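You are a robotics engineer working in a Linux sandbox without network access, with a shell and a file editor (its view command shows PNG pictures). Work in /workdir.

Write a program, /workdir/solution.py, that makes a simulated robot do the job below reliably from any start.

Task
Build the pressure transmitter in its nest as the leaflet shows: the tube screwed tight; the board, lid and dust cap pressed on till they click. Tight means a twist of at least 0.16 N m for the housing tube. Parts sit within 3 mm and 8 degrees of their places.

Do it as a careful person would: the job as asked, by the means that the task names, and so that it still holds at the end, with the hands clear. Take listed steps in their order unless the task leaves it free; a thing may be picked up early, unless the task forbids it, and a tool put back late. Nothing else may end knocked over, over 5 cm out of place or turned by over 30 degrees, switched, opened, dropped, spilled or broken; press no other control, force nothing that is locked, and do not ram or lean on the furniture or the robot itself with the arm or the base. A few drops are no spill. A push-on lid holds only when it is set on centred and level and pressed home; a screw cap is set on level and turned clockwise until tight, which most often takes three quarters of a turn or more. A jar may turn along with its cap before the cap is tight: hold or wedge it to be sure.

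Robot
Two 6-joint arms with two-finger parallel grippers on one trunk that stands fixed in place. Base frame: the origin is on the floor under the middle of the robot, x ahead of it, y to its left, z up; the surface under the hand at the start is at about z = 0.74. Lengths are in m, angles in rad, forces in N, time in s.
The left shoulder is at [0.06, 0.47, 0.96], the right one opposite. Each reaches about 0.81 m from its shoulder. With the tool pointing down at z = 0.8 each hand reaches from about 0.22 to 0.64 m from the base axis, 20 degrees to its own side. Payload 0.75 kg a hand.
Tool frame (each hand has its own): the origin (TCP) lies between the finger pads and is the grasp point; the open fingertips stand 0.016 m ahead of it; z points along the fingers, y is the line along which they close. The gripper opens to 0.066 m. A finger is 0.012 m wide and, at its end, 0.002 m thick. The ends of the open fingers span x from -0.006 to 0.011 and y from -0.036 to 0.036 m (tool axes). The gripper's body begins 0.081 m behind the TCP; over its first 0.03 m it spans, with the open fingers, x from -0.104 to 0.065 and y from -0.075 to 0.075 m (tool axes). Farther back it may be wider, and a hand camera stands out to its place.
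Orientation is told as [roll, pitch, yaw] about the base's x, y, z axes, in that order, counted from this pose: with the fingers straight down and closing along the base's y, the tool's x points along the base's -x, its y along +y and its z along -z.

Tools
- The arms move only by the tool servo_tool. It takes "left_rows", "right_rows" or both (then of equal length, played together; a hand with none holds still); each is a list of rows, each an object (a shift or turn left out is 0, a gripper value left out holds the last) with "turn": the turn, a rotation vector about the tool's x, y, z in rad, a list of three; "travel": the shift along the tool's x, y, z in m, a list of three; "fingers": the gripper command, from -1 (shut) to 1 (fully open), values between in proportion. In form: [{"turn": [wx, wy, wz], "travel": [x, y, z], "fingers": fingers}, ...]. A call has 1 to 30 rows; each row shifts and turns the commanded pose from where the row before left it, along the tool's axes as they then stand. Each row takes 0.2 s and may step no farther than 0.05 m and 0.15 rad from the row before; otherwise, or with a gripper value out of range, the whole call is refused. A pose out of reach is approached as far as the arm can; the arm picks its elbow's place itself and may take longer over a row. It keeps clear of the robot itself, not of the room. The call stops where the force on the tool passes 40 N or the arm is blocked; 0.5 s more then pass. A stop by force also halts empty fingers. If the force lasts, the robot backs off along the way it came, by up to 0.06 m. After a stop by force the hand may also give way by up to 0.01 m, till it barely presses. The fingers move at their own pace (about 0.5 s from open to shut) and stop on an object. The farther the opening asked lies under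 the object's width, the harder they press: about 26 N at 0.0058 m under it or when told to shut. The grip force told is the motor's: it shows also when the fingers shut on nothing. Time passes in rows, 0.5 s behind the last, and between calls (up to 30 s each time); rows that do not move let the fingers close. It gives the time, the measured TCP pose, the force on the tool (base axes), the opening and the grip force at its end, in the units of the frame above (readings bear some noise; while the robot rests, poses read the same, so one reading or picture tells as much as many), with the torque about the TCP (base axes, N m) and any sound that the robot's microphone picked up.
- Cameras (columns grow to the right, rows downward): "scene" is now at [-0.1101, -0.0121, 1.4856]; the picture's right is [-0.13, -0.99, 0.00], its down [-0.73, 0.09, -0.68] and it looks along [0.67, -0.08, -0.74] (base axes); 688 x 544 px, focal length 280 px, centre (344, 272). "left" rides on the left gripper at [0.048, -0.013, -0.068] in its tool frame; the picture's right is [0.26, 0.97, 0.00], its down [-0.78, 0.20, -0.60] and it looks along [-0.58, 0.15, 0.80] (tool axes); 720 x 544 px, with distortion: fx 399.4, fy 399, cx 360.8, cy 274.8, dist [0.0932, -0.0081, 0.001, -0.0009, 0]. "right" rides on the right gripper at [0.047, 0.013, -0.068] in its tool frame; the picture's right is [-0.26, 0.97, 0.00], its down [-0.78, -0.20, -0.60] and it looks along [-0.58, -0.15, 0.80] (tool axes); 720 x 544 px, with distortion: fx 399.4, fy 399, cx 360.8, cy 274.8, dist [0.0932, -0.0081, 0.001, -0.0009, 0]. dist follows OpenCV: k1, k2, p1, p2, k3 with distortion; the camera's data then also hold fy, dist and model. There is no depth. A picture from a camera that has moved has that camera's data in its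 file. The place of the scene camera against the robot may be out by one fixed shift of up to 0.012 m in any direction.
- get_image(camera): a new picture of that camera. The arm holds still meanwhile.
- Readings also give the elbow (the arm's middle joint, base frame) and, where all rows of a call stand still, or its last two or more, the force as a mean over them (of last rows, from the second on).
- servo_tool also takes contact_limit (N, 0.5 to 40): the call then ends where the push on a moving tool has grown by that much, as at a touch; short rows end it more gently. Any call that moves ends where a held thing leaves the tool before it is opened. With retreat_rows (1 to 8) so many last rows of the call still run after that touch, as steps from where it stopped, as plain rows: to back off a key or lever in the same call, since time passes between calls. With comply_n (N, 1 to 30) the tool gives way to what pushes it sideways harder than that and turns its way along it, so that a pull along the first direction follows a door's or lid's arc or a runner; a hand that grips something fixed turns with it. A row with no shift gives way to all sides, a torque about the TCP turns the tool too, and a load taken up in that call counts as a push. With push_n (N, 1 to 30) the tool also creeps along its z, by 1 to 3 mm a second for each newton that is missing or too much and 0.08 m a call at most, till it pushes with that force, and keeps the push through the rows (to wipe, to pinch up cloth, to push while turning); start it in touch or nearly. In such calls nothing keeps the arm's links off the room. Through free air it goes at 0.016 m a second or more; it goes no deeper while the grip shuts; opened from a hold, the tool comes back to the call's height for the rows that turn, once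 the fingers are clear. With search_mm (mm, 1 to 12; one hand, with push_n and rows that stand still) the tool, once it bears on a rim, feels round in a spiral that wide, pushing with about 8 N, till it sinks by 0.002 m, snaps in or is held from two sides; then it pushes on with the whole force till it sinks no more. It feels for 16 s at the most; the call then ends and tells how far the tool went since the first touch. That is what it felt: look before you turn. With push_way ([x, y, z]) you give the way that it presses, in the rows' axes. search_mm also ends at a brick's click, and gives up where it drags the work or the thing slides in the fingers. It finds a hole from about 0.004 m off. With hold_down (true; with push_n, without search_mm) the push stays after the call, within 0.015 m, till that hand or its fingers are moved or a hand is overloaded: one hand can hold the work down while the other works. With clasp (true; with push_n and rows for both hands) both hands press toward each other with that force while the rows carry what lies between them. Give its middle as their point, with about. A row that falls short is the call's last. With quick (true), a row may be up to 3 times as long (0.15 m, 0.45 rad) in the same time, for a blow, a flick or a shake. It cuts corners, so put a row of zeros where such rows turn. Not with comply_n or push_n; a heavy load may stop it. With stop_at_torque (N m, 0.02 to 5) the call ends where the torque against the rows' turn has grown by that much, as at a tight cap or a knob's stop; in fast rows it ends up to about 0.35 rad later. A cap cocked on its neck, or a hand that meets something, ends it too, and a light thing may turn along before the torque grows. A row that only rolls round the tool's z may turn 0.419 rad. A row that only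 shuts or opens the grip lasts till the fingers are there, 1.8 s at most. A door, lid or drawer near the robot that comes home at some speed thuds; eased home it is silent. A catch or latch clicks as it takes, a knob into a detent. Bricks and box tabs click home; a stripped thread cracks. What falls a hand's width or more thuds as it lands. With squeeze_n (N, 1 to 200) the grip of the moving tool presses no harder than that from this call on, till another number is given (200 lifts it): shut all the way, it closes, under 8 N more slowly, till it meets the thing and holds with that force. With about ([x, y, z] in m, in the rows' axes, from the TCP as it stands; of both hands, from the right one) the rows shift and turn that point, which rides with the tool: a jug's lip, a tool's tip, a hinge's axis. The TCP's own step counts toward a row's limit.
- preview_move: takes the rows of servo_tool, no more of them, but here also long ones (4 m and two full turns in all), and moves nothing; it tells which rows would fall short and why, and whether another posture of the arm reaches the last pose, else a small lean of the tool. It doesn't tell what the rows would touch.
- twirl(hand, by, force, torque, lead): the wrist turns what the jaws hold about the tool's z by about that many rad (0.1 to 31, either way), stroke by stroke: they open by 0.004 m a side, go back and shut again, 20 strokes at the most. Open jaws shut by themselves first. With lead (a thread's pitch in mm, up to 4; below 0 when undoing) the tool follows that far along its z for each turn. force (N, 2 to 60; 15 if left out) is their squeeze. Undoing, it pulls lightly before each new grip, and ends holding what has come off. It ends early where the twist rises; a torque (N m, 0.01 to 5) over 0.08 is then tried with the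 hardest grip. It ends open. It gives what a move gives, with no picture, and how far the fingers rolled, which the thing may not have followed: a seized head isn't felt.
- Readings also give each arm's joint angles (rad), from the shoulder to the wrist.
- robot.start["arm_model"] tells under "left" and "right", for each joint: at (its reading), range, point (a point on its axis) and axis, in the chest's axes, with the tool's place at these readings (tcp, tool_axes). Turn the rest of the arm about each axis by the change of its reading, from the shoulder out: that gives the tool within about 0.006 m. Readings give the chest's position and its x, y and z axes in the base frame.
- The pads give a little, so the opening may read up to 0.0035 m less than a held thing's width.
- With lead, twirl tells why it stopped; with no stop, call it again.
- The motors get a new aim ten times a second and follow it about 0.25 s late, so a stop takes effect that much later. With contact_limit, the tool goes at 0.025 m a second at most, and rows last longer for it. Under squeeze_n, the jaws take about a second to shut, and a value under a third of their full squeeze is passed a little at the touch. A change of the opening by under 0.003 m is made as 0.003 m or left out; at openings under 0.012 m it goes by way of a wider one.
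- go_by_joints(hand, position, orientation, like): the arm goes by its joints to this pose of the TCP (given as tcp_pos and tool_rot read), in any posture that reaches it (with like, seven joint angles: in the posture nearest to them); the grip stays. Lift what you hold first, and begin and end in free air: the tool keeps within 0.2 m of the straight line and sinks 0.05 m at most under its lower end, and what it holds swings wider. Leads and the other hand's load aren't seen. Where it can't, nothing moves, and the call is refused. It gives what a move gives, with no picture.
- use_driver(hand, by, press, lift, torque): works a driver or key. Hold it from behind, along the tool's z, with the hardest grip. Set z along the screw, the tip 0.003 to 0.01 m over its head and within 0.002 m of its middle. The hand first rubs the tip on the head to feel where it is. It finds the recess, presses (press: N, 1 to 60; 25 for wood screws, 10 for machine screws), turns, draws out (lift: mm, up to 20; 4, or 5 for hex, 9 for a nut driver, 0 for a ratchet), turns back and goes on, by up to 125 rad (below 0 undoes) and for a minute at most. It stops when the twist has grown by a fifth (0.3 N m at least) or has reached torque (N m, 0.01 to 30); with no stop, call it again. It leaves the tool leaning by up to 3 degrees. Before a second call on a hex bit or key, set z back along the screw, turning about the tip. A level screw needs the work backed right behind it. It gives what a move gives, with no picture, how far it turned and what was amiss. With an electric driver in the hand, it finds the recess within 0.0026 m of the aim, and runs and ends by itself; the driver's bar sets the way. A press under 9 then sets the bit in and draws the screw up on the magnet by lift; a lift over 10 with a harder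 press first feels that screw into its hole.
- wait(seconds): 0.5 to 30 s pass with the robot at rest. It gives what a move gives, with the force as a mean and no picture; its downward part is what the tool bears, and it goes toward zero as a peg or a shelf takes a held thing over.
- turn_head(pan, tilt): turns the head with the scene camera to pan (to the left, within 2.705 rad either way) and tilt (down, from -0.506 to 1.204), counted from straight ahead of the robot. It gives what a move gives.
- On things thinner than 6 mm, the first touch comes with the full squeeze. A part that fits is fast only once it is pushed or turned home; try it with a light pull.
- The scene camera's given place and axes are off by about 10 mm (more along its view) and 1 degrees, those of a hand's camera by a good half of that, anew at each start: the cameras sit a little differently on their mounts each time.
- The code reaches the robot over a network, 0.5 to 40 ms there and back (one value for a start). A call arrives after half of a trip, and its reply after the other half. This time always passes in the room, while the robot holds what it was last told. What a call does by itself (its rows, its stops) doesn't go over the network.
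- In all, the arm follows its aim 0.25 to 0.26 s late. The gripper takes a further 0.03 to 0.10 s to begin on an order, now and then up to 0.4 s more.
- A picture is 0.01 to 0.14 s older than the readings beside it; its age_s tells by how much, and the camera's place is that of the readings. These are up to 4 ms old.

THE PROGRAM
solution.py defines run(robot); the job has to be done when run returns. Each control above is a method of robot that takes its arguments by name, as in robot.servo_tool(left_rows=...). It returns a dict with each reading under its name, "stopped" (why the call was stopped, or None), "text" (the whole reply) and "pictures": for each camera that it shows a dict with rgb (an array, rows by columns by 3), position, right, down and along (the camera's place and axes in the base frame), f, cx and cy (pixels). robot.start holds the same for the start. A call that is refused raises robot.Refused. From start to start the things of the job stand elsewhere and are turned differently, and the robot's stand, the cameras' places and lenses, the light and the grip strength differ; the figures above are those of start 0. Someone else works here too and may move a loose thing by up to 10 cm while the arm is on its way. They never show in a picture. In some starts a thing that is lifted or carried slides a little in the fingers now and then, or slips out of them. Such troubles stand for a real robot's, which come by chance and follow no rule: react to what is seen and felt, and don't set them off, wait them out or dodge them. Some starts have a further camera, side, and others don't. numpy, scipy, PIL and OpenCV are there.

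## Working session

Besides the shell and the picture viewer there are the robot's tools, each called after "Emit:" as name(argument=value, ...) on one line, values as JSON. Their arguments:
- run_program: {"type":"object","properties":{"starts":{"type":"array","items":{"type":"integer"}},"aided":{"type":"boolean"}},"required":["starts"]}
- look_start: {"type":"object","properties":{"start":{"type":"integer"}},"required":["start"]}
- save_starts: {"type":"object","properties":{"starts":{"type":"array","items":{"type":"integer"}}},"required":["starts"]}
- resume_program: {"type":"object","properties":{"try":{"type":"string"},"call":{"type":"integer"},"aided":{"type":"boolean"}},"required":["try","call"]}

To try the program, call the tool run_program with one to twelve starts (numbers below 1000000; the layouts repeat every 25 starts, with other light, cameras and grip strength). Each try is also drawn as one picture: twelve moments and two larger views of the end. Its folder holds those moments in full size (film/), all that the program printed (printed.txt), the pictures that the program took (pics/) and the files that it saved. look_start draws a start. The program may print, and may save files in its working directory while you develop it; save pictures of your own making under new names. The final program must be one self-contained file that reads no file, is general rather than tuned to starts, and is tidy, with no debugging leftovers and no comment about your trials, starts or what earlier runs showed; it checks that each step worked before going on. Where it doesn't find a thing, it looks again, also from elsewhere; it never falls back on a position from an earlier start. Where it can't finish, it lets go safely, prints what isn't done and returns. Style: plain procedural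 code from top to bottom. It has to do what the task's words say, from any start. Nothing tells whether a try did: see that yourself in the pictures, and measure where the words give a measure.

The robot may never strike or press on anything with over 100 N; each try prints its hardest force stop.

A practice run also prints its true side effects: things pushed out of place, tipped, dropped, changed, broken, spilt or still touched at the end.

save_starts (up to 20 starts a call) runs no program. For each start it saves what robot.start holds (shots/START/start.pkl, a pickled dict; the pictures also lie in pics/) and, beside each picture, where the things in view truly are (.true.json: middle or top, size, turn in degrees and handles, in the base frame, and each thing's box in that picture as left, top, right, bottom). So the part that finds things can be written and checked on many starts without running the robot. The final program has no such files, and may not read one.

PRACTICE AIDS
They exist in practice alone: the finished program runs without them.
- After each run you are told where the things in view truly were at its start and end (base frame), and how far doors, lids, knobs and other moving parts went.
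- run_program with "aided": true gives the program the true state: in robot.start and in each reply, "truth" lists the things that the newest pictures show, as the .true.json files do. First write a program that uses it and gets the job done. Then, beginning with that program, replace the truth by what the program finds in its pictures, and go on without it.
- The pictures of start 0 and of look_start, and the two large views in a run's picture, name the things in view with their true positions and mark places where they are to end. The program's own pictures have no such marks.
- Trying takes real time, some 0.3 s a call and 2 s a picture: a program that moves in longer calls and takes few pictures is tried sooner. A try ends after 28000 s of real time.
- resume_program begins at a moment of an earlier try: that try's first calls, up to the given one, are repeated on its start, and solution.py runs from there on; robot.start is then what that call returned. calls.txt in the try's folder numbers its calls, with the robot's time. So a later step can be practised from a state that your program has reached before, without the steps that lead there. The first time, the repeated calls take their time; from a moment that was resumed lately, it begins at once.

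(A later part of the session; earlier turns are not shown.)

```bash
cd /workdir && awk '$1>=690' runs/066_start135/log.txt | cut -c1-250 | head -150; sed -n 745,790p runs/066_start135/calls.txt | cut -c1-200
```

```text
== checkpoint stock after call 62
== checkpoint port after call 169
== checkpoint gasket after call 233
== checkpoint cell after call 289
== checkpoint carrier after call 349
== checkpoint board after call 409
== checkpoint tube after call 591
== checkpoint lid after call 642
690 inch left True [  0.8  -0.2   1.8 -11.5  -4.2   5.6] z880.9 push 0 F[-6.7, 3.9, 1.4] w17.0
691 inch left True [ 0.7 -0.9  2.8 -0.4 -0.5  0.4] z876.2 push 0 F[2.9, -2.4, 2.8] w17.0
692 inch left True [ 0.5 -0.6 -0.7 -1.9  1.3  1.8] z874.9 push 0 F[-6.7, 5.5, 4.2] w17.0
693 inch left True [ 0.1 -0.3 -2.  -1.4  2.6  3. ] z874.9 push 0 F[-6.5, 4.1, 4.4] w17.0
694 inch left True [-0.7  0.5 -2.2  8.4 -0.8 -1.7] z875.0 push 0 F[-7.8, 5.5, 5.1] w17.0
695 inch left True [-0.7  0.4 -1.8  0.7  3.1  1.2] z874.8 push 2 F[-6.2, 4.5, 6.5] w17.0
695 lower left  8 calls left 1.5
701 bear left True (1,) z[502.82 104.2  881.58] F[-8.5, 5.6, 3.5] twist 0.11 w17.0
703 insert left  
708 inspect  True cap rel [ -0.1   0.1   1.6   3.9 -18.6   0.1] sup 0.94 
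711 set_fingers left True -> 0.0 22.0N
713 inch left True [-2.4  1.6 -5.6 -4.7  2.9  7.3] z902.0 push 0 F[12.7, -11.7, 0.2] w0.0
714 inch left True [-2.8  1.9 -4.5 -1.4  6.   5.3] z900.9 push 0 F[11.1, -9.0, -0.4] w0.0
715 inch left True [-2.7  1.8 -4.5 -1.4  5.9  5.3] z900.8 push 0 F[11.7, -9.0, 0.3] w0.0
716 inch left True [-1.7  1.7 -2.   1.9  6.2 12.1] z898.3 push 0 F[4.1, -3.4, -4.2] w0.0
717 inch left True [-1.5  0.6 -2.1 -2.7  5.   5.3] z898.5 push 0 F[6.6, -4.9, -3.0] w0.0
718 inch left True [-2.   1.2 -2.4  0.1  7.9  5.3] z898.7 push 0 F[12.0, -10.3, -1.0] w0.0
719 inch left True [-1.9  1.2 -2.6  0.2  7.9  5.4] z898.9 push 0 F[11.3, -9.1, -0.6] w0.0
720 inch left True [-1.9  1.2 -2.9  0.9  8.7  5.5] z899.2 push 0 F[10.4, -8.3, -1.3] w0.0
721 inch left True [-0.6  0.7 -3.3  0.4 -0.3 -2.3] z899.7 push 0 F[-10.2, 9.2, -1.7] w0.0
722 inch left True [-0.8  0.8 -3.  -2.6  0.3  2.8] z899.3 push 0 F[-9.9, 8.4, -0.8] w0.0
723 inch left True [-1.7  1.2 -3.6 -2.5  5.8  8.1] z899.9 push 0 F[1.5, 0.1, -2.9] w0.0
724 inch left True [-2.   1.7 -1.3  2.9  8.3  0.5] z897.6 push 0 F[14.0, -11.9, -1.2] w0.0
725 inch left True [ 0.4  0.1 -0.7 -4.6 -1.9  7.6] z897.0 push 0 F[10.0, -8.4, -1.8] w0.0
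726 bear left True (0,) z[504.22 101.52 901.82] F[-8.7, 6.7, -2.8] twist 0.01 w0.0
727 inch left True [-1.7  0.7 -1.4 -1.3  7.8  1.2] z897.7 push 0 F[12.4, -11.7, -0.2] w0.0
728 inch left True [  0.    0.2   2.7 -11.3  -9.6   9.2] z893.7 push 0 F[-9.6, 9.0, 2.4] w0.0
729 bear left True (0,) z[503.24 101.6  896.12] F[-7.0, 5.3, -2.7] twist -0.03 w0.0
730 inch left True [-0.4 -0.1 -2.3 -1.4  4.8  3. ] z898.6 push 0 F[13.0, -10.4, 0.7] w0.0
731 bear left True (0,) z[504.88 101.98 903.78] F[-3.9, 4.1, 0.2] twist 0.07 w0.0
732 inch left True [-2.1  1.1  2.7 -4.1 -0.7 -2. ] z893.6 push 0 F[1.3, -1.4, 7.5] w0.0
733 inch left True [-1.   1.  -2.4  1.7  3.9  4. ] z898.8 push 0 F[13.5, -11.2, -0.5] w0.0
734 inch left True [-1.   1.9 -2.2  4.6  6.3 11.9] z898.5 push 0 F[3.7, -2.5, 2.3] w0.0
735 inch left True [-1.   0.4  2.7 -8.4 -6.5  0.8] z893.6 push 0 F[-8.3, 8.5, 0.3] w0.0
735 settle left True 23 calls [-1.   0.4  2.7 -8.4 -6.5  0.8]
736 inch left True [ 0.1  1.2 -1.   4.1  5.   6.3] z895.3 push 0 F[11.8, -10.3, -1.2] w0.0
737 inch left True [-0.4  1.6 -1.4  2.6  3.4  6.5] z893.8 push 0 F[-10.3, 8.9, 3.6] w0.0
738 inch left True [-1.5  1.8 -3.4  5.6  7.3  5.3] z893.7 push 0 F[8.0, -6.7, 7.1] w0.0
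744 bear left True (1,) z[519.76  89.78 890.11] F[-11.3, 9.6, -1.9] twist -0.03 w0.0
745 press_with_tips   
750 inspect  True cap rel [  0.1   0.2   1.6   2.3 -25.9   0.1] sup 0.92 
753 set_fingers left True -> 0.0 20.4N
755 inch left True [-9.1  6.6 -0.8  4.5 14.4  8.9] z897.1 push 0 F[13.0, -11.0, -0.5] w0.0
756 inch left True [-8.8  6.4 -1.   4.7 12.6  8.6] z897.3 push 0 F[1.2, -1.1, -4.7] w0.0
757 inch left True [-8.9  6.4 -1.3  5.3 12.5  6.4] z897.6 push 0 F[0.4, -2.0, -3.9] w0.0
758 inch left True [-9.   6.5 -1.8  6.  13.4  6.4] z898.1 push 0 F[-1.0, 0.0, -4.9] w0.0
759 inch left True [-9.8  6.9 -4.3  8.  15.6  6.1] z900.7 push 0 F[-1.6, 2.0, -4.2] w0.0
760 inch left True [-11.5   7.4  -5.2  15.   20.4  15.2] z901.5 push 0 F[8.1, -7.5, -1.0] w0.0
761 inch left True [-13.9   6.7  -8.8  12.9  28.2   1.3] z905.1 push 0 F[-5.5, 4.5, -2.7] w0.0
762 inch left True [-15.    7.9 -11.9  17.3  32.   10.6] z908.3 push 0 F[-6.7, 5.7, -2.4] w0.0
763 inch left True [-13.5   6.  -15.6  12.2  18.6   5. ] z911.9 push 0 F[-6.5, 5.8, -3.2] w0.0
764 inch left True [-14.1   6.9 -15.9  13.5  22.3   8.9] z912.2 push 0 F[-1.0, 1.3, -1.9] w0.0
765 inch left True [-14.7   7.9 -17.9  18.4  24.4   2.4] z914.2 push 0 F[-5.1, 4.8, -3.8] w0.0
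766 inch left True [-16.    8.6 -22.2  18.7  29.8  12.3] z918.6 push 0 F[-5.9, 4.9, -2.7] w0.0
767 inch left True [-16.    5.9 -26.1  15.7  20.1  -3.6] z922.4 push 0 F[-8.3, 5.9, -2.7] w0.0
768 inch left True [-18.    8.8 -33.4  26.9  29.3   4.2] z929.8 push 0 F[-9.6, 8.2, -3.1] w0.0
769 inch left True [-17.5   6.5 -39.4  12.8  25.8  10. ] z935.7 push 0 F[-9.6, 8.1, -2.3] w0.0
770 inch left True [-18.4   8.  -44.9  20.9  29.1   2.1] z941.3 push 0 F[-8.8, 6.0, -3.0] w0.0
771 inch left True [-17.7   6.9 -50.9  15.8  24.3   9.2] z947.2 push 0 F[-9.4, 7.8, -2.8] w0.0
772 inch left True [-19.8   7.  -58.3  18.4  32.7  -0.7] z954.6 push 0 F[-10.0, 9.1, -2.8] w0.0
773 inch left True [-19.5   5.8 -67.4  13.9  27.3   7.2] z963.7 push 0 F[-11.4, 10.4, -4.7] w0.0
774 inch left True [-20.6   7.6 -76.3  23.   31.8  -0.6] z972.7 push 0 F[-9.4, 7.5, -2.9] w0.0
774 settle left False 20 calls [-20.6   7.6 -76.3  23.   31.8  -0.6]
775 press_with_tips   
777 play left False 0.0 right_joint angles: [0.07, -0.372, 0.0, 2.149, 0.01, 1.398, -0.045] right_elbow: [0.0071, -0.474, 1.261] left joints allow a turn about the tool's z of: [2.967, -2.967] chest position: [0.0, 0.0, 0.9599] chest axes: [[1.0, 0.0
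783 inspect  True cap rel [  0.2   0.1   1.6   2.6 -28.7   0.1] sup 0.92 
783 fasten  False cap
788 plan   cap cost 0.76 left relay False q [-0.69  0.67  1.12  0.    1.12  0.09] [-0.69  0.69  1.09 -0.02  1.15  0.09] w18 skew 0.00
791 resight   cap True [499.96 105.93 883.97] lean 1 
793 resight   cap True [499.57 106.23 884.67] lean 1 
795 inch left True [ 3.4  0.4  5.8 -4.9 -6.   0.9] z898.9 push 0 F[9.8, -8.5, -0.1] w28.9
796 inch left True [ -3.5   1.1  -4.9  13.5   7.3 -13.2] z909.6 push 0 F[0.1, 0.7, -3.9] w28.9
797 inch left True [ 1.8  0.8  5.  -1.1  2.   6.8] z899.7 push 0 F[11.1, -10.1, 0.3] w28.9
798 inch left True [-3.6  3.1 -7.7 17.2 12.  -2.8] z912.4 push 0 F[-5.1, 3.4, -3.5] w28.9
799 inch left True [-0.7  0.8  2.9  2.6  1.1 -5.5] z901.8 push 0 F[0.8, -0.2, 3.5] w28.9
800 inch left True [ -0.4   1.2  -5.3  12.7   7.1 -12.2] z910.0 push 0 F[5.6, -4.2, -4.4] w28.9
801 inch left True [ 0.3  0.5 -0.6  2.2 -0.   4. ] z905.3 push 0 F[-6.6, 6.2, 0.6] w28.9
802 bear left True (0,) z[499.79 105.23 906.32] F[-3.7, 2.5, -3.0] twist -0.04 w28.9
803 inch left True [-0.7  0.7 -0.9  7.1 -0.3 -1.1] z905.6 push 0 F[-3.5, 3.2, 2.3] w28.9
804 bear left True (0,) z[501.13 104.97 902.84] F[13.2, -11.6, 0.8] twist -0.05 w28.9
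805 inch left True [-0.3  1.8 -7.6 20.9 13.8 -5.6] z912.3 push 0 F[9.2, -7.6, -1.8] w28.9
806 inch left True [ -1.8   1.7  -2.7  11.3  10.  -13.3] z907.4 push 0 F[-10.3, 8.3, -1.8] w28.9
807 inch left True [-0.1  1.  -1.1  4.3  3.5  3. ] z905.8 push 0 F[1.2, -1.7, 2.9] w28.9
808 bear left True (0,) z[500.44 104.83 903.75] F[11.9, -10.0, 0.4] twist -0.05 w28.9
809 inch left True [ -1.8   0.9  -1.5   5.    9.1 -10.8] z906.2 push 0 F[-10.7, 9.2, -1.2] w28.9
810 inch left True [ 0.2  0.6 -0.2  2.7 -0.8 -3.9] z904.9 push 0 F[2.9, -2.0, 3.5] w28.9
811 bear left True (0,) z[499.39 105.58 905.12] F[2.3, -0.6, -1.6] twist -0.03 w28.9
811 settle left True 17 calls [  0.2   0.6  -0.4   4.4  -1.7 -11.7]
813 inch left True [-2.3  2.4 -8.1 23.  22.4 -6.3] z890.9 push 0 F[12.2, -10.4, -0.6] w28.9
814 inch left True [ -0.6   1.2  -1.7  11.8   6.  -14.7] z884.6 push 0 F[-9.9, 9.6, -0.7] w28.9
815 inch left True [ 0.8 -0.2  2.8  1.2 -0.6  1.9] z880.0 push 0 F[3.4, -1.9, 3.0] w28.9
816 inch left True [-0.4  0.2 -2.2  1.1  1.5 -4.1] z885.0 push 0 F[-2.6, 2.3, -3.5] w28.9
817 inch left True [ -0.4  -0.5   0.8   4.8  -0.  -10. ] z882.0 push 0 F[-3.5, 2.4, 0.7] w28.9
818 inch left True [-1.2 -0.6  2.2  2.7  7.2  3.1] z880.7 push 0 F[9.7, -8.4, -0.1] w28.9
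819 inch left True [-1.1  1.4 -1.5  6.5  0.7 -4.4] z884.3 push 0 F[-10.0, 8.0, -0.2] w28.9
820 inch left True [ -0.4   0.4  -0.4   1.7  -5.1 -11.6] z883.3 push 0 F[0.3, -1.2, 2.4] w28.9
821 bear left True (0,) z[499.85 106.02 883.16] F[1.7, -1.9, -1.1] twist -0.03 w28.9
821 settle left True 9 calls [ -0.2   0.2  -0.3   2.   -5.8 -15.8]
822 set_fingers left True -> 17.0 13.0N
823 pick left  
825 watch left True 
827 gauge left True rel [-0.  -2.  28.5  9.9 16.4  0.1] intool [ 4.07 -0.55 17.88] axis [-235.   -6. -972.] sup 0.91
828 inch left True [ 0.2 -2.3 -4.8  6.1  2.6 -9. ] z893.2 push 0 F[12.5, -11.1, 0.2] w17.0
829 inch left True [-1.1  0.1 -0.5  3.4  2.  -8.9] z888.9 push 0 F[-9.7, 8.6, -1.4] w17.0
830 inch left True [ 0.1 -0.4 -0.4 -0.9 -2.4 -2. ] z888.8 push 0 F[3.9, -2.6, -0.9] w17.0
831 bear left True (0,) z[500.12 106.4  896.96] F[-1.9, 2.1, -1.9] twist -0.02 w17.0
831 settle left True 4 calls [ 0.2 -0.5 -0.6 -0.7 -3.7 -6.6]
833 gauge left True rel [-0.4  0.3 15.3  9.6 15.4  0. ] intool [ 4.01 -0.79 18.1 ] axis [-249.   -4. -969.] sup 0.93
833 line_up left True 
834 inch left True [-0.3 -0.  -1.   6.5 -0.3 -4.5] z887.8 push 0 F[12.6, -10.1, -1.2] w17.0
835 inch left True [-0.7 -0.6  0.6  5.9  4.2 -3.9] z885.1 push 0 F[3.2, -2.6, 3.4] w17.0
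836 inch left True [-0.5  0.3 -1.5  7.5  5.7 -4.2] z884.6 push 0 F[-0.5, 0.5, 4.3] w17.0
837 inch left True [ 0.3  0.2 -0.6  7.7  2.4 -7.6] z883.3 push 0 F[0.4, -0.8, 3.6] w17.0
838 inch left True [-0.4  0.2 -0.3 -4.7 -0.6 -2.5] z881.6 push 0 F[-11.2, 9.7, -1.5] w17.0
839 inch left True [ 1.  -0.3 -2.1  3.2  0.8 -7.6] z881.7 push 0 F[12.7, -10.8, -1.3] w17.0
840 inch left True [ 0.2  0.4 -0.9  2.9 10.4 -2. ] z880.5 push 0 F[0.2, 0.7, 2.7] w17.0
841 inch left True [ 0.5  0.4 -1.9  5.8  7.  -0.7] z880.4 push 0 F[-9.2, 7.0, -0.7] w17.0
842 inch left True [ -0.   -0.   -0.6  -0.5   2.3 -10.2] z879.0 push 0 F[-7.3, 6.4, 0.8] w17.0
843 inch left True [ 0.2  0.5  1.8  0.4 -3.9 -0.5] z875.1 push 0 F[-6.0, 5.0, 2.5] w17.0
844 inch left True [-0.5  0.9 -1.6  6.7  5.4 -1.6] z874.7 push 0 F[9.0, -7.0, 5.9] w17.0
845 inch left True [-0.3  0.7 -1.9  4.6  2.1 -8.3] z874.7 push 0 F[-8.9, 8.8, 4.1] w17.0
846 inch left True [-0.3  0.7 -2.   1.4  4.7  0.2] z874.6 push 2 F[-3.1, 1.6, 7.4] w17.0
846 lower left  13 calls left 1.2
850 bear left True (1,) z[500.61 105.49 877.29] F[-7.9, 7.5, 6.1] twist 0.03 w17.0
852 insert left  
857 inspect  True cap rel [ -0.1  -0.    1.6  -2.9 -19.3   0.1] sup 0.95 
860 set_fingers left True -> 0.0 21.5N
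862 inch left True [ -0.    0.7  -1.9   1.2  -2.5 -14.3] z898.3 push 0 F[4.7, -2.9, 3.1] w0.0
863 inch left True [-0.9 -0.3 -0.7  2.7  0.4 -3.6] z897.1 push 0 F[4.8, -3.8, 2.4] w0.0
864 inch left True [ -0.1  -0.1  -0.3   2.9  -3.8 -12.7] z896.7 push 0 F[-1.8, 2.4, -2.6] w0.0
865 bear left True (0,) z[503.01 102.62 897.26] F[0.5, -0.8, 0.0] twist -0.06 w0.0
866 inch left True [ 0.9 -0.9 -0.8 -3.3 -6.3 -1.7] z897.2 push 0 F[-6.8, 5.2, -2.6] w0.0
867 inch left True [-0.9  0.5  2.7  0.1 -5.  -8.1] z893.7 push 0 F[-6.5, 5.5, 2.2] w0.0
868 inch left True [-0.1  1.1  0.3  2.8 -5.7  1.4] z896.1 push 0 F[5.3, -4.9, -3.7] w0.0
869 inch left True [ 0.1  0.1 -0.1  0.7 -4.5 -2.5] z896.5 push 0 F[12.8, -10.8, -0.4] w0.0
870 bear left True (0,) z[502.37 102.92 896.68] F[-3.7, 3.6, -2.7] twist -0.01 w0.0
870 settle left True 9 calls [-0.2  0.4 -0.3  3.9 -3.9 -9.2]
871 inch left True [-0.5  0.5  0.7  7.8  4.1 -2.5] z893.7 push 0 F[9.2, -8.6, 4.6] w0.0
872 inch left True [-0.1  0.2 -1.3  8.6 -0.1 -9. ] z893.7 push 0 F[-8.3, 6.6, 2.8] w0.0
873 inch left True [-1.1  1.  -3.2  2.8  6.7 -4.3] z893.6 push 0 F[-2.2, 1.6, 6.2] w0.0
879 HEARD  snap
880 bear left True (1,) z[507.23 100.52 893.19] F[-9.0, 8.3, 4.2] twist -0.02 w0.0
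745 1081.0 s servo_tool
746 1082.2 s servo_tool
747 1085.1 s servo_tool
748 1091.0 s servo_tool
749 1091.0 s get_image
750 1091.1 s get_image
751 1097.6 s servo_tool
752 1098.3 s go_by_joints
753 1099.4 s servo_tool
754 1101.8 s servo_tool
755 1102.7 s servo_tool
756 1103.6 s servo_tool
757 1104.5 s servo_tool
758 1105.4 s servo_tool
759 1106.4 s servo_tool
760 1107.3 s servo_tool
761 1108.2 s servo_tool
762 1109.1 s servo_tool
763 1110.0 s servo_tool
764 1111.0 s servo_tool
765 1111.9 s servo_tool
766 1112.8 s servo_tool
767 1113.7 s servo_tool
768 1114.6 s servo_tool
769 1115.5 s servo_tool
770 1116.5 s servo_tool
771 1117.4 s servo_tool
772 1118.3 s servo_tool
773 1119.2 s servo_tool
774 1120.2 s servo_tool
775 1122.3 s servo_tool
776 1123.4 s servo_tool
777 1124.3 s servo_tool
778 1125.1 s go_by_joints
779 1131.7 s servo_tool
780 1134.6 s servo_tool
781 1140.4 s servo_tool
782 1140.4 s get_image
783 1140.4 s get_image
784 1145.2 s servo_tool
785 1146.0 s go_by_joints
786 1151.7 s servo_tool
787 1152.4 s go_by_joints
788 1152.4 s get_image
789 1153.6 s servo_tool
790 1158.4 s servo_tool
```

```bash
cd /workdir && cat src/82_insert.py src/85_screw.py
```

```text
# ---------------------------------------------------------------- building the stack

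def watch(worker, point):
    """Brings the other hand's camera to where it sees a point past the working hand."""
    hand, tool = OTHER[worker], tool_pose(worker)
    fingers = finger_poses(tool, opening(worker))
    points = point + block((-1, 1), (-1, 1), (-1, 0.3)) * 8 * MM
    across = np.arctan2(tool[1, 0], tool[0, 0]) - bearing(hand, point)

    def sees(pose):
        eye = (pose @ state.mount[hand])[:3, 3]
        screens = [("finger", finger) for finger in fingers] + things_but("nest", *state.built)
        return np.any([hidden(name, place, eye, points) for name, place in screens], 0).mean() < 0.2

    swivel = np.clip(wrap(across, np.pi) / DEG, -15, 15)
    return (go_to_see(hand, point, 0.08, 32, swivel, floor=0.03, sees=sees)
            or go_to_see(hand, point, 0.08, 32, swivel, floor=0.03))


def fit_stack(views, body):
    """Fits a part together with the nest and the parts in it, which tie the cameras to each other."""
    shown = [name for name in state.built if name != body.name]
    stack = [unknown(name, state.things[name], (0.25, 0.25, 0.2, 0.01, 0.01, 1)) for name in shown]
    stack.append(unknown("nest", state.things["nest"], FIXED))
    around = things_but("nest", body.name, *shown)
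    cameras = fit(views, stack, (6, 4, 3), around + [(body.name, body.pose)], (0.8, 0.25))
    views = [SimpleNamespace(**{**vars(view), "pose": camera.pose}) for view, camera in zip(views, cameras)]
    body = sought(views, body, things_but(body.name))
    fit(views, [body] + stack, (3, 2, 2), around, (0.4, 0.12))
    for member in stack[:-1]:
        state.things[member.name] = member.pose
    return body


def upside_down(views, pose):
    foot, top = (sum(round_tube(view, end, COLLAR).line for view in views) for end in (pose, pose @ END_FOR_END))
    return top > 2 * foot + 0.04


def gauge(hand):
    """Measures the held part against the stack with both cameras, and notes how it sits in the fingers."""
    name, in_tool = state.held[hand]
    views = [look(hand), look(OTHER[hand])]
    tool = views[0].tool
    axes = tool @ shift(*apply(in_tool, [0, 0, PARTS[name].height]))
    for spread in ((1.5, 0.5, 2, 1, 4, 1), (4, 1, 5, 3, 10, 3)):
        body = fit_stack(views, unknown(name, tool @ in_tool, spread, axes))
        if body.support > 0.45:
            if name == "tube" and upside_down(views, body.pose):
                raise Lost
            state.held[hand] = name, inverse(tool) @ body.pose
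            return True
    return False


def aim_of(hand, lift, aside):
    """The pose that the held part is to have this far above and beside its seat."""
    name = state.held[hand][0]
    return nearest_turn(name, seat_of(name) @ shift(*aside, lift), held_pose(hand))


def line_up(hand, aside):
    """Holds the part just clear of the stack and corrects by the cameras. Tells whether it hangs over its seat."""
    name, seen = state.held[hand][0], gauge(hand)
    for _ in range(4):
        in_tool = state.held[hand][1]
        settle(hand, aim_of(hand, PARTS[name].entry + 3 * MM, aside) @ inverse(in_tool), in_tool[:3, 3])
        check_hold(hand)
        seen = gauge(hand) or seen
        miss = change_of(inverse(aim_of(hand, 0, aside)) @ held_pose(hand))
        if np.linalg.norm(miss[:2]) < 0.8 * MM and np.linalg.norm(miss[3:]) < 1.5 * DEG:
            break
    return seen and np.linalg.norm(miss[:2]) < 3 * MM and np.linalg.norm(miss[3:]) < 6 * DEG


def press(hand, strongest):
    """Pushes down harder and harder till something clicks or the fingers slide, steering against any drift.

    Each push is taken back within its call, so that the soft arm does not plunge after fingers that slip.
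    """
    clicks, start, joints = state.clicks, tool_pose(hand), read_joints(hand)
    rates = jacobian(hand, joints, apply(start, PINCH))
    aim = aim_for(hand, joints, np.array([0, 1, 0, 0, 0, 0]))
    for push in range(4, strongest + 1, 2):
        miss = miss_of(hand, start, PINCH)
        if state.clicks > clicks or miss[2] > 4 * MM or np.linalg.norm(miss[:2]) > 5 * MM:
            break
        aim += 0.7 * np.linalg.solve(rates, miss * [1, 1, 0, 1, 1, 1])
        if not play(hand, [aim + give(hand, joints, -push * UP)] * 3 + [aim], 0.045):
            break


def press_with_tips(name):
    """Presses a part home with the lower corner of the shut fingertips, the thin board with their middle."""
    top = apply(state.things[name], [0, 0, SHAPES[name].corners[:, 2].max()])
    ways = [(hand, slanted(bearing(hand, top), slant * DEG, top) @ shift(*-lower_corner(slant * (name != "board"))))
            for hand in HANDS for slant in range(0, 50, 4)]
    hand, tool = min(ways, key=lambda way: strain(*way))
    park(OTHER[hand])
    set_fingers(hand, 0)
    if travel(hand, shift(z=0.015) @ tool) and settle(hand, shift(z=3 * MM) @ tool):
        for depth in (-1, 1, 3):
            inch(hand, shift(z=-depth * MM) @ tool, PINCH, learn=False)
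        press(hand, 32)
        bear(hand, 1)
    glide(hand, raised(hand, tool_pose(hand), 0.03), 0.008)


def insert(hand, goal):
    """Carries the held part over its seat, lines it up, lowers it and presses it if it has to click.

    Where it is held up on the way, it is lifted and tried again a little to one side.
    """
    name, clicks = state.held[hand][0], state.clicks
    wanted = PARTS[name]
    carry(hand, shift(z=wanted.entry + 0.014) @ goal)
    if not watch(hand, goal[:3, 3] + min(0.06, wanted.entry + 5 * MM) * UP):
        raise Lost
    for aside in 1.3 * MM * np.array([(0, 0), (0, 0), (-1, 0), (1, 0), (0, -1), (0, 1), (-1, -1), (1, 1), (0, 0)]):
        if not line_up(hand, aside):
            break
        left = lower(hand, aim_of(hand, wanted.stop, aside), wanted.near if wanted.clicks else 1.5 * MM)
        if left > wanted.near and gauge(hand):
            left = (held_pose(hand) - aim_of(hand, wanted.stop, aside))[2, 3]
        if left < wanted.near or state.clicks > clicks:
            if wanted.clicks and state.clicks == clicks:
                press(hand, round(0.8 * min(wanted.squeeze, 30)))
            if name != "gasket":
                bear(hand, 1)
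            return let_go(hand)
        glide(hand, shift(z=wanted.entry + 6 * MM - left - wanted.stop) @ tool_pose(hand), 0.006)
    raise Lost


def inspect(name, rough):
    """Looks for a part on the stack with both cameras, and notes its pose if it is there."""
    state.things[name] = rough
    point = middle_of(name) - 0.015 * UP
    for hand in sorted(HANDS, key=lambda hand: np.linalg.norm(tool_pose(hand)[:3, 3] - point)):
        go_to_see(hand, point, 0.09, 30, floor=0.03)
    views = [look(hand) for hand in HANDS]
    for spread in ((1, 1, 2, 2, 2, 2), (4, 4, 5, 8, 8, 8)):
        body = fit_stack(views, unknown(name, rough, spread))
        if body.support > 0.45 and body.count > 40:
            state.things[name] = body.pose
            return True
    return False


def seated(name, lift=0.0):
    """Whether a part is on its seat, or this far above it."""
    pose = state.things[name]
    miss = change_of(inverse(nearest_turn(name, shift(z=lift) @ seat_of(name), pose)) @ pose)
    slack = 1.8 if name == "gasket" else 1
    return (np.linalg.norm(miss[:2]) < 2.3 * MM * slack and abs(miss[2]) < 1.6 * MM * slack
            and np.linalg.norm(miss[3:5]) < 4 * DEG * slack ** 2 and abs(miss[5]) < 4.5 * DEG)


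def note_built(name):
    """Counts a part to the stack, upright and at the height of its seat."""
    pose = spin(yaw_of(state.things[name]))
    pose[:3, 3] = *middle_of(name)[:2], seat_of(name)[2, 3]
    state.things[name] = pose
    state.built.append(name)
    state.failures = {hand: [] for hand in HANDS}

# ---------------------------------------------------------------- screwing

TIGHT = 0.3


def plan_strokes():
    """The hand and the tool poses of one clockwise stroke about the tube's axis."""
    top, best = apply(seat_of("tube"), [0, 0, 0.066]), (np.inf, None, None)
    heights = height_map(("tube", *state.built))
    for hand, half, slant in itertools.product(HANDS, (70, 60, 45, 30), range(0, 50, 4)):
        poses = np.array([slanted(bearing(hand, top) + angle * DEG, slant * DEG, top) @ shift(*-PINCH)
                          for angle in range(half, -half - 1, -5)])
        cost = strain(hand, poses).mean() + 40 / half
        if cost < best[0] and headroom(heights, poses, hand_points(0.052), 10 * MM).min() > 5 * MM:
            best = cost, hand, poses
    if best[1] is None:
        raise Stuck("neither hand can turn the tube")
    return best[1:]


def twist(hand):
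    """The clockwise torque with which the wrist turns the fingers."""
    return np.dot(state.reply[hand + "_torque"], -tool_pose(hand)[:3, 2])


def is_tight(hand):
    """Twists harder and harder at a standstill and tells whether the tube bears enough of that."""
    for torque in (0.45, 0.45, 0.55, 0.65, 0.75):
        before = tool_pose(hand)
        bear(hand, 4, torque)
        if twist(hand) > TIGHT and abs(change_of(tool_pose(hand) @ inverse(before))[5]) < 2 * DEG:
            return True
    return False


def screw_tube():
    """Turns the tube stroke by stroke, bearing down on it, till it is tight."""
    hand, poses = plan_strokes()
    goals = [motor_joints(hand, pose) for pose in poses]
    aims = [aim_for(hand, goal, goal - last) + give(hand, goal, -3 * UP) for last, goal in zip(goals, goals[1:])]
    park(OTHER[hand])
    set_fingers(hand, 0.052)
    if not (travel(hand, raised(hand, poses[0], 0.035)) and glide(hand, poses[0], 0.008)):
        raise Stuck("there is no free way to the tube")
    tight = False
    for _ in range(int(6 * 72 / len(aims))):
        swing(hand, poses[0])
        settle(hand, poses[0], within=1.5 * MM, tries=5)
        set_fingers(hand, 0)
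        if abs(opening(hand) - PARTS["tube"].width) > 4 * MM:
            break
        tight = not play(hand, aims + aims[-1:], stop_at_torque=0.25) and is_tight(hand)
        if tight:
            bear(hand, 2)
            break
        set_fingers(hand, 0.052)
        turned = np.abs(np.array(goals) - read_joints(hand)).sum(1).argmin()
        follow(hand, goals[turned::-3] + goals[:1])
    let_go(hand)
    return tight


def fasten_tube():
    """Screws on a tube that stands on its thread. Tells whether it is tight and down on its seat."""
    stop = PARTS["tube"].stop
    for _ in range(2):
        if not any(seated("tube", lift) for lift in (0, stop / 2, stop)):
            return False
        tight = screw_tube()
        if inspect("tube", seat_of("tube")) and tight and seated("tube"):
            return True
    if not seated("tube", stop):
        raise Stuck("the tube has taken its thread but does not come tight on its seat")
    return False
```

```bash
cd /workdir && cat src/10_head.py src/30_arm.py; ls -la runs/066_start135; grep -n "^777" runs/066_start135/log.txt | cut -c1-900
```

```text
"""Builds the pressure transmitter in its nest.

The arms are first calibrated on the nest, which is screwed to the bench. Each part is then found, gripped,
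measured in the fingers by both hand cameras, set on the stack and checked there. Poses are 4x4 matrices in the
base frame, in metres; shapes are given in millimetres.
"""
import contextlib
import functools
import itertools
from types import SimpleNamespace

import cv2
import numpy as np
from scipy.optimize import least_squares
from scipy.spatial import ConvexHull
from scipy.spatial.transform import Rotation

MM = 0.001
DEG = np.pi / 180
BENCH = 0.74
PLATE_FRONT, PLATE_HEIGHT = 0.174, 0.1
HANDS = ("left", "right")
OTHER = {"left": "right", "right": "left"}
SIDE = {"left": 1, "right": -1}
UP = np.array([0.0, 0.0, 1.0])

state = SimpleNamespace()


class Stuck(Exception):
    """The job cannot go on."""


class Lost(Exception):
    """The part in work is not where it was thought to be, or cannot be brought where it should go."""


# ---------------------------------------------------------------- poses

def turn(vector):
    return cv2.Rodrigues(np.array(vector, float))[0]


def frame(axes=np.eye(3), place=(0, 0, 0)):
    pose = np.eye(4)
    pose[:3, :3], pose[:3, 3] = axes, place
    return pose


def inverse(pose):
    return frame(pose[:3, :3].T, -pose[:3, :3].T @ pose[:3, 3])


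def apply(pose, points):
    return np.asarray(points) @ pose[:3, :3].T + pose[:3, 3]


def shift(x=0.0, y=0.0, z=0.0):
    return frame(place=(x, y, z))


def spin(angle):
    return frame(turn([0, 0, angle]))


def nudge(change):
    """The pose of a shift and a rotation vector."""
    return frame(turn(change[3:6]), change[:3])


def change_of(pose):
    return np.r_[pose[:3, 3], Rotation.from_matrix(pose[:3, :3]).as_rotvec()]


def blend(start, end, share):
    rotation = change_of(inverse(start) @ end)[3:]
    return frame(start[:3, :3] @ turn(rotation * share), start[:3, 3] + share * (end[:3, 3] - start[:3, 3]))


def yaw_of(pose):
    return np.arctan2(pose[1, 0], pose[0, 0])


def wrap(angle, period=2 * np.pi):
    return (angle + period / 2) % period - period / 2


def lean_of(pose):
    return np.arccos(np.clip(pose[2, 2], -1, 1))


def about(point, pose):
    """A motion that is made about a point instead of the origin."""
    return shift(*point) @ pose @ shift(*-point)


# ---------------------------------------------------------------- arms
# Joints: waist, shoulder, elbow, forearm roll, wrist pitch, wrist roll, counted alike for both arms.

SHOULDER = {hand: np.array([0.06, 0.47 * SIDE[hand], 0.96]) for hand in HANDS}
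UPPER_ARM, FOREARM, HAND_LENGTH = np.array([0.05955, 0, 0.3]), 0.3, 0.2
DOWN = np.diag([-1.0, 1.0, -1.0])
FLANGE = turn([0, -np.pi / 2, 0]) @ DOWN
LOWEST = np.array([-1.8, -1.0, 0.47, -2.6, 0.22, -2.9])
HIGHEST = np.array([1.8, 1.19, 2.9, 2.6, 2.1, 2.9])
STIFFNESS = np.array([250.0, 280.0, 230.0, 25.0, 45.0, 10.0])
MIRROR = {hand: np.array([-side, 1, 1, -side, 1, -side]) for hand, side in SIDE.items()}
OPEN = 0.066
PINCH = np.array([3.5, 0, 16]) * MM


def chain(hand, joints):
    """The tool's pose, the joints' axes and a point on each."""
    axes, points = [], []
    rotation, place = np.eye(3), SHOULDER[hand]
    links = (np.zeros(3), UPPER_ARM, [FOREARM, 0, 0], np.zeros(3), np.zeros(3), [HAND_LENGTH, 0, 0])
    for axis, angle, link in zip((2, 1, 1, 0, 1, 0), joints - [0, 0, np.pi / 2, 0, 0, 0], links):
        axes.append(rotation[:, axis])
        points.append(place)
        rotation = rotation @ turn(np.eye(3)[axis] * angle)
        place = place + rotation @ link
    return frame(rotation @ FLANGE, place), np.array(axes), np.array(points)


def jacobian(hand, joints, point):
    _, axes, points = chain(hand, joints)
    return np.vstack([np.cross(axes, point - points).T, axes.T])


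def solve_joints(hand, poses):
    """The joint angles for one tool pose or many; out of reach the elbow reads 0."""
    wrist = poses[..., :3, 3] - HAND_LENGTH * poses[..., :3, 2] - SHOULDER[hand]
    waist = np.arctan2(wrist[..., 1], wrist[..., 0])
    span, upper = np.linalg.norm(wrist, axis=-1), np.linalg.norm(UPPER_ARM)
    bend = np.arccos(np.clip((span ** 2 - upper ** 2 - FOREARM ** 2) / (2 * upper * FOREARM), -1, 1))
    crook = np.arctan2(UPPER_ARM[0], UPPER_ARM[2])
    shoulder = np.arccos(wrist[..., 2] / span) - crook - np.arctan2(FOREARM * np.sin(bend),
                                                                    upper + FOREARM * np.cos(bend))
    elbow = bend + crook
    forearm = Rotation.from_euler("ZY", np.c_[waist.ravel(), (shoulder + elbow).ravel() - np.pi / 2]).inv()
    m = forearm.as_matrix().reshape(waist.shape + (3, 3)) @ poses[..., :3, :3] @ FLANGE.T
    return np.stack([waist, shoulder, np.where(bend > 0, elbow, 0), np.arctan2(m[..., 1, 0], -m[..., 2, 0]),
                     np.arccos(np.clip(m[..., 0, 0], -1, 1)), np.arctan2(m[..., 0, 1], m[..., 0, 2])], -1)


def levers(hand, joints):
    """How far the hand's weight hangs out from each joint."""
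    tool = chain(hand, joints)[0]
    return -jacobian(hand, joints, apply(tool, [0, 0, -0.12]))[2]


def true_joints(hand, joints, errors=None):
    """The links' angles at these motor readings: each is off by a constant and sags with its lever."""
    errors = state.errors[hand] if errors is None else errors
    return joints + errors[:6] + errors[6:12] * (levers(hand, joints) - [0, 0.4, 0.25, 0, 0, 0])


def motor_joints(hand, tool):
    joints = solve_joints(hand, tool)
    motors = joints - state.errors[hand][:6]
    return np.clip(motors - (true_joints(hand, motors) - joints), -3, HIGHEST + 0.03)


def read_pose(reply, hand):
    return frame(Rotation.from_euler("xyz", reply[hand + "_tool_rot"]).as_matrix() @ DOWN, reply[hand + "_tcp_pos"])


def read_joints(hand):
    """The motors' angles: their coarse readings, refined by the tool's pose."""
    joints = np.delete(state.reply[hand + "_joint angles"], 2) * MIRROR[hand]
    rough, read = chain(hand, joints)[0], read_pose(state.reply, hand)
    miss = np.r_[read[:3, 3] - rough[:3, 3], change_of(read @ inverse(rough))[3:]]
    weights = np.array([8, 8, 8, 0.6, 0.6, 0.6])
    rates = weights[:, None] * jacobian(hand, joints, rough[:3, 3])
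    return joints + np.linalg.solve(rates.T @ rates + np.eye(6), rates.T @ (weights * miss))


def tool_pose(hand):
    return chain(hand, true_joints(hand, read_joints(hand)))[0]


def opening(hand):
    return state.reply[hand + "_opening"]


def reachable(hand, poses):
    joints = solve_joints(hand, poses) - state.errors[hand][:6]
    return ((joints > LOWEST) & (joints < HIGHEST)).all(-1)


def bearing(hand, point):
    return np.arctan2(point[1] - SHOULDER[hand][1], point[0] - SHOULDER[hand][0])


def slanted(heading, slant, place=(0, 0, 0)):
    """A tool pose whose fingers lean from straight down toward a heading, the camera behind them."""
    return frame(turn([0, 0, heading]) @ turn([0, -slant, 0]) @ DOWN, place)


def play(hand, aims, step=0.03, fingers=None, **options):
    """Sends the motors through these joint aims. The commanded pose is kept track of."""
    rows, joints = [], state.aim[hand]
    pose = chain(hand, joints)[0]
    for aim in aims:
        count = 1
        while True:
            poses = [chain(hand, joints + (aim - joints) * (i + 1) / count)[0] for i in range(count)]
            moves = np.array([change_of(inverse(a) @ b) for a, b in zip([pose] + poses, poses)])
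            excess = max(np.linalg.norm(moves[:, :3], axis=1).max() / step,
                         np.linalg.norm(moves[:, 3:], axis=1).max() / min(0.14, 6 * step))
            if excess <= 1:
                break
            count = int(np.ceil(count * excess))
        rows += [{"travel": move[:3].tolist(), "turn": move[3:].tolist()} for move in moves]
        joints, pose = aim, poses[-1]
    if fingers is not None:
        rows[0]["fingers"] = float(np.clip(2 * fingers / OPEN - 1, -1, 1))
    state.aim[hand], way = joints, joints - state.aim[hand]
    for first in range(0, len(rows), 30):
        state.reply = state.robot.servo_tool(**{hand + "_rows": rows[first:first + 30]}, **options)
        state.clicks += any(sound in state.reply["text"].partition("heard:")[2] for sound in ("snap", "click"))
        stopped = state.reply["stopped"]
        if stopped or "out of reach" in state.reply["text"]:
            state.aim[hand] = read_joints(hand) if stopped else aim_for(hand, read_joints(hand), way)
            state.adrift.add(hand)
            if stopped and "left the tool" in stopped and hand in state.held:
                raise Lost
            return False
    return True


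def give(hand, joints, force):
    """How far the joints yield to a force on the fingertips."""
    return jacobian(hand, joints, apply(chain(hand, joints)[0], PINCH))[:3].T @ force / STIFFNESS


def lags(hand, joints):
    """How far each joint trails its aim while it slides backward (row 0) and forward (row 1)."""
    lever = levers(hand, joints)
    weight = PARTS[state.held[hand][0]].weight if hand in state.held else 0
    return (MM * np.array([[3, 72 * lever[1], 16, 3.5, 6, 4.5], [-2.5, 14 * lever[1], -3, -3.5, -6, -4.5]])
            + give(hand, joints, -weight * UP) + state.lag_change[hand])


def learn_lags(hand, goal, way):
    miss = np.clip(read_joints(hand) - goal, -5 * MM, 5 * MM)
    state.lag_change[hand] = np.clip(state.lag_change[hand] + 0.3 * np.array([miss * (way < 0), miss * (way > 0)]),
                                     -15 * MM, 15 * MM)


def aim_for(hand, goal, way):
    """An aim that leads each moving joint by its friction, and leaves the others in the middle of their play."""
    back, forward = lags(hand, goal)
    return goal - (back + forward + np.sign(way) * (forward - back)) / 2


def follow(hand, goals, step=0.03, **options):
    """Takes the motors through these joint goals."""
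    aims = [aim_for(hand, goal, goal - last) for last, goal in zip([read_joints(hand)] + goals, goals)]
    return play(hand, aims + aims[-1:], step, **options)


def glide(hand, goal, step=0.03, **options):
    """Moves the tool along a straight line."""
    start = tool_pose(hand)
    move = change_of(inverse(start) @ goal)
    count = int(max(np.linalg.norm(move[:3]) / step, np.linalg.norm(move[3:]) / min(0.14, 6 * step)) * 1.15) + 1
    return follow(hand, [motor_joints(hand, blend(start, goal, (i + 1) / count)) for i in range(count)], step,
                  **options)


def miss_of(hand, goal, point):
    """The shift of a point of the tool, and the turn, that are left to a goal pose."""
    tool = tool_pose(hand)
    return np.r_[apply(goal, point) - apply(tool, point), change_of(goal @ inverse(tool))[3:]]


def inch(hand, goal, point, push=0.0, learn=True):
    """One small step, with a push downward. Joints that would hardly move stay, and the others make up for them."""
    joints = read_joints(hand)
    weights = 1 / (MM * np.array([0.15, 0.15, 0.5, 8, 8, 8]))
    rates = weights[:, None] * jacobian(hand, true_joints(hand, joints), apply(tool_pose(hand), point))
    miss = weights * np.clip(miss_of(hand, goal, point), *np.outer([-1, 1], np.repeat([8 * MM, 5 * DEG], 3)))
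    free = np.ones(6, bool)
    for least in ([0, 0, 8, 0, 0, 0], [1.2, 1.5, 0, 0, 0, 0], [0, 0, 0, 1, 1, 6], np.zeros(6)):
        move = np.zeros(6)
        move[free] = np.linalg.lstsq(rates[:, free], miss, rcond=None)[0]
        free &= np.abs(move) >= MM * np.array(least)
    move /= max(1, np.abs(move).max() / 0.12)
    aim = aim_for(hand, joints + move, move) + give(hand, joints, -push * UP)
    done = play(hand, [aim, aim])
    if done and learn:
        learn_lags(hand, joints + move, move)
    return done


def settle(hand, goal, point=PINCH, within=0.6 * MM, tries=10):
    """Brings a point of the tool to rest on its goal. Each try scatters anew, so the wish is eased as they go."""
    def there():
        return np.linalg.norm(miss_of(hand, goal, point) * [1, 1, 0.4, 0.02, 0.02, 0.02]) < within * (1 + count / tries)

    if not reachable(hand, goal):
        return False
    anchor(hand)
    for count in range(2 * tries):
        if there() and bear(hand, 0) and there():
            return True
        if not inch(hand, goal, point):
            return False
    return np.linalg.norm(miss_of(hand, goal, point)[:3]) < 4 * MM


def bear(hand, push, torque=0.0):
    """Stays in place, bearing down with a force and twisting clockwise about the upright with a torque."""
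    joints = read_joints(hand)
    yielded = give(hand, joints, -push * UP) - chain(hand, joints)[1][:, 2] * torque / STIFFNESS
    return play(hand, [aim_for(hand, joints, np.where(np.abs(yielded) > 2 * MM, yielded, 0)) + yielded] * 3)


def set_fingers(hand, width, squeeze=200):
    return play(hand, [state.aim[hand]], fingers=width, squeeze_n=squeeze)


def swing(hand, goal):
    """Goes by the joints through free air. This also fixes the commanded pose anew."""
    joints = motor_joints(hand, goal)
    joints = joints - lags(hand, joints).mean(0)
    pose = chain(hand, joints)[0]
    try:
        state.reply = state.robot.go_by_joints(
            hand=hand, position=pose[:3, 3].tolist(), like=np.insert(joints * MIRROR[hand], 2, 0).tolist(),
            orientation=Rotation.from_matrix(pose[:3, :3] @ DOWN).as_euler("xyz").tolist())
    except state.robot.Refused:
        return follow(hand, [joints])
    if state.reply["stopped"]:
        state.aim[hand] = read_joints(hand)
        state.adrift.add(hand)
        return False
    state.aim[hand] = joints
    state.adrift.discard(hand)
    return True


def anchor(hand):
    """After a stop the commanded pose is known only roughly; it is fixed anew where the tool is."""
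    if hand in state.adrift:
        swing(hand, tool_pose(hand))

total 15444
drwxr-xr-x   3 agent agent    4096 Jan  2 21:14 .
drwxr-xr-x 241 agent agent   12288 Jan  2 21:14 ..
-rw-r--r--   1 agent agent   20475 Jan  1  1970 calls.txt
-rw-r--r--   1 agent agent 1606191 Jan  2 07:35 ck_board.pkl
-rw-r--r--   1 agent agent 1606208 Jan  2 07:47 ck_cap.pkl
-rw-r--r--   1 agent agent 1606195 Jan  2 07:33 ck_carrier.pkl
-rw-r--r--   1 agent agent 1606014 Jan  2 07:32 ck_cell.pkl
-rw-r--r--   1 agent agent 1606015 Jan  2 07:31 ck_gasket.pkl
-rw-r--r--   1 agent agent 1606208 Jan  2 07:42 ck_lid.pkl
-rw-r--r--   1 agent agent 1606015 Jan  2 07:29 ck_port.pkl
-rw-r--r--   1 agent agent 1606126 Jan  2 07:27 ck_stock.pkl
-rw-r--r--   1 agent agent 1606200 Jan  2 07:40 ck_tube.pkl
-rw-r--r--   1 agent agent   95369 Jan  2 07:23 core_used.py
-rw-r--r--   1 agent agent 1114899 Jan  1  1970 film.png
drwxr-xr-x   2 agent agent   12288 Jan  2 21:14 fits
-rw-r--r--   1 agent agent   51367 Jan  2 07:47 log.txt
-rw-r--r--   1 agent agent      26 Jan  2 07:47 printed.txt
-rw-r--r--   1 agent agent     445 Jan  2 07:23 solution.py
578:777 play left False 0.0 right_joint angles: [0.07, -0.372, 0.0, 2.149, 0.01, 1.398, -0.045] right_elbow: [0.0071, -0.474, 1.261] left joints allow a turn about the tool's z of: [2.967, -2.967] chest position: [0.0, 0.0, 0.9599] chest axes: [[1.0, 0.0, 0.0], [0.0, 1.0, 0.0], [0.0, 0.0, 1.0]] head pan, tilt: [0.0, 0.949]
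```

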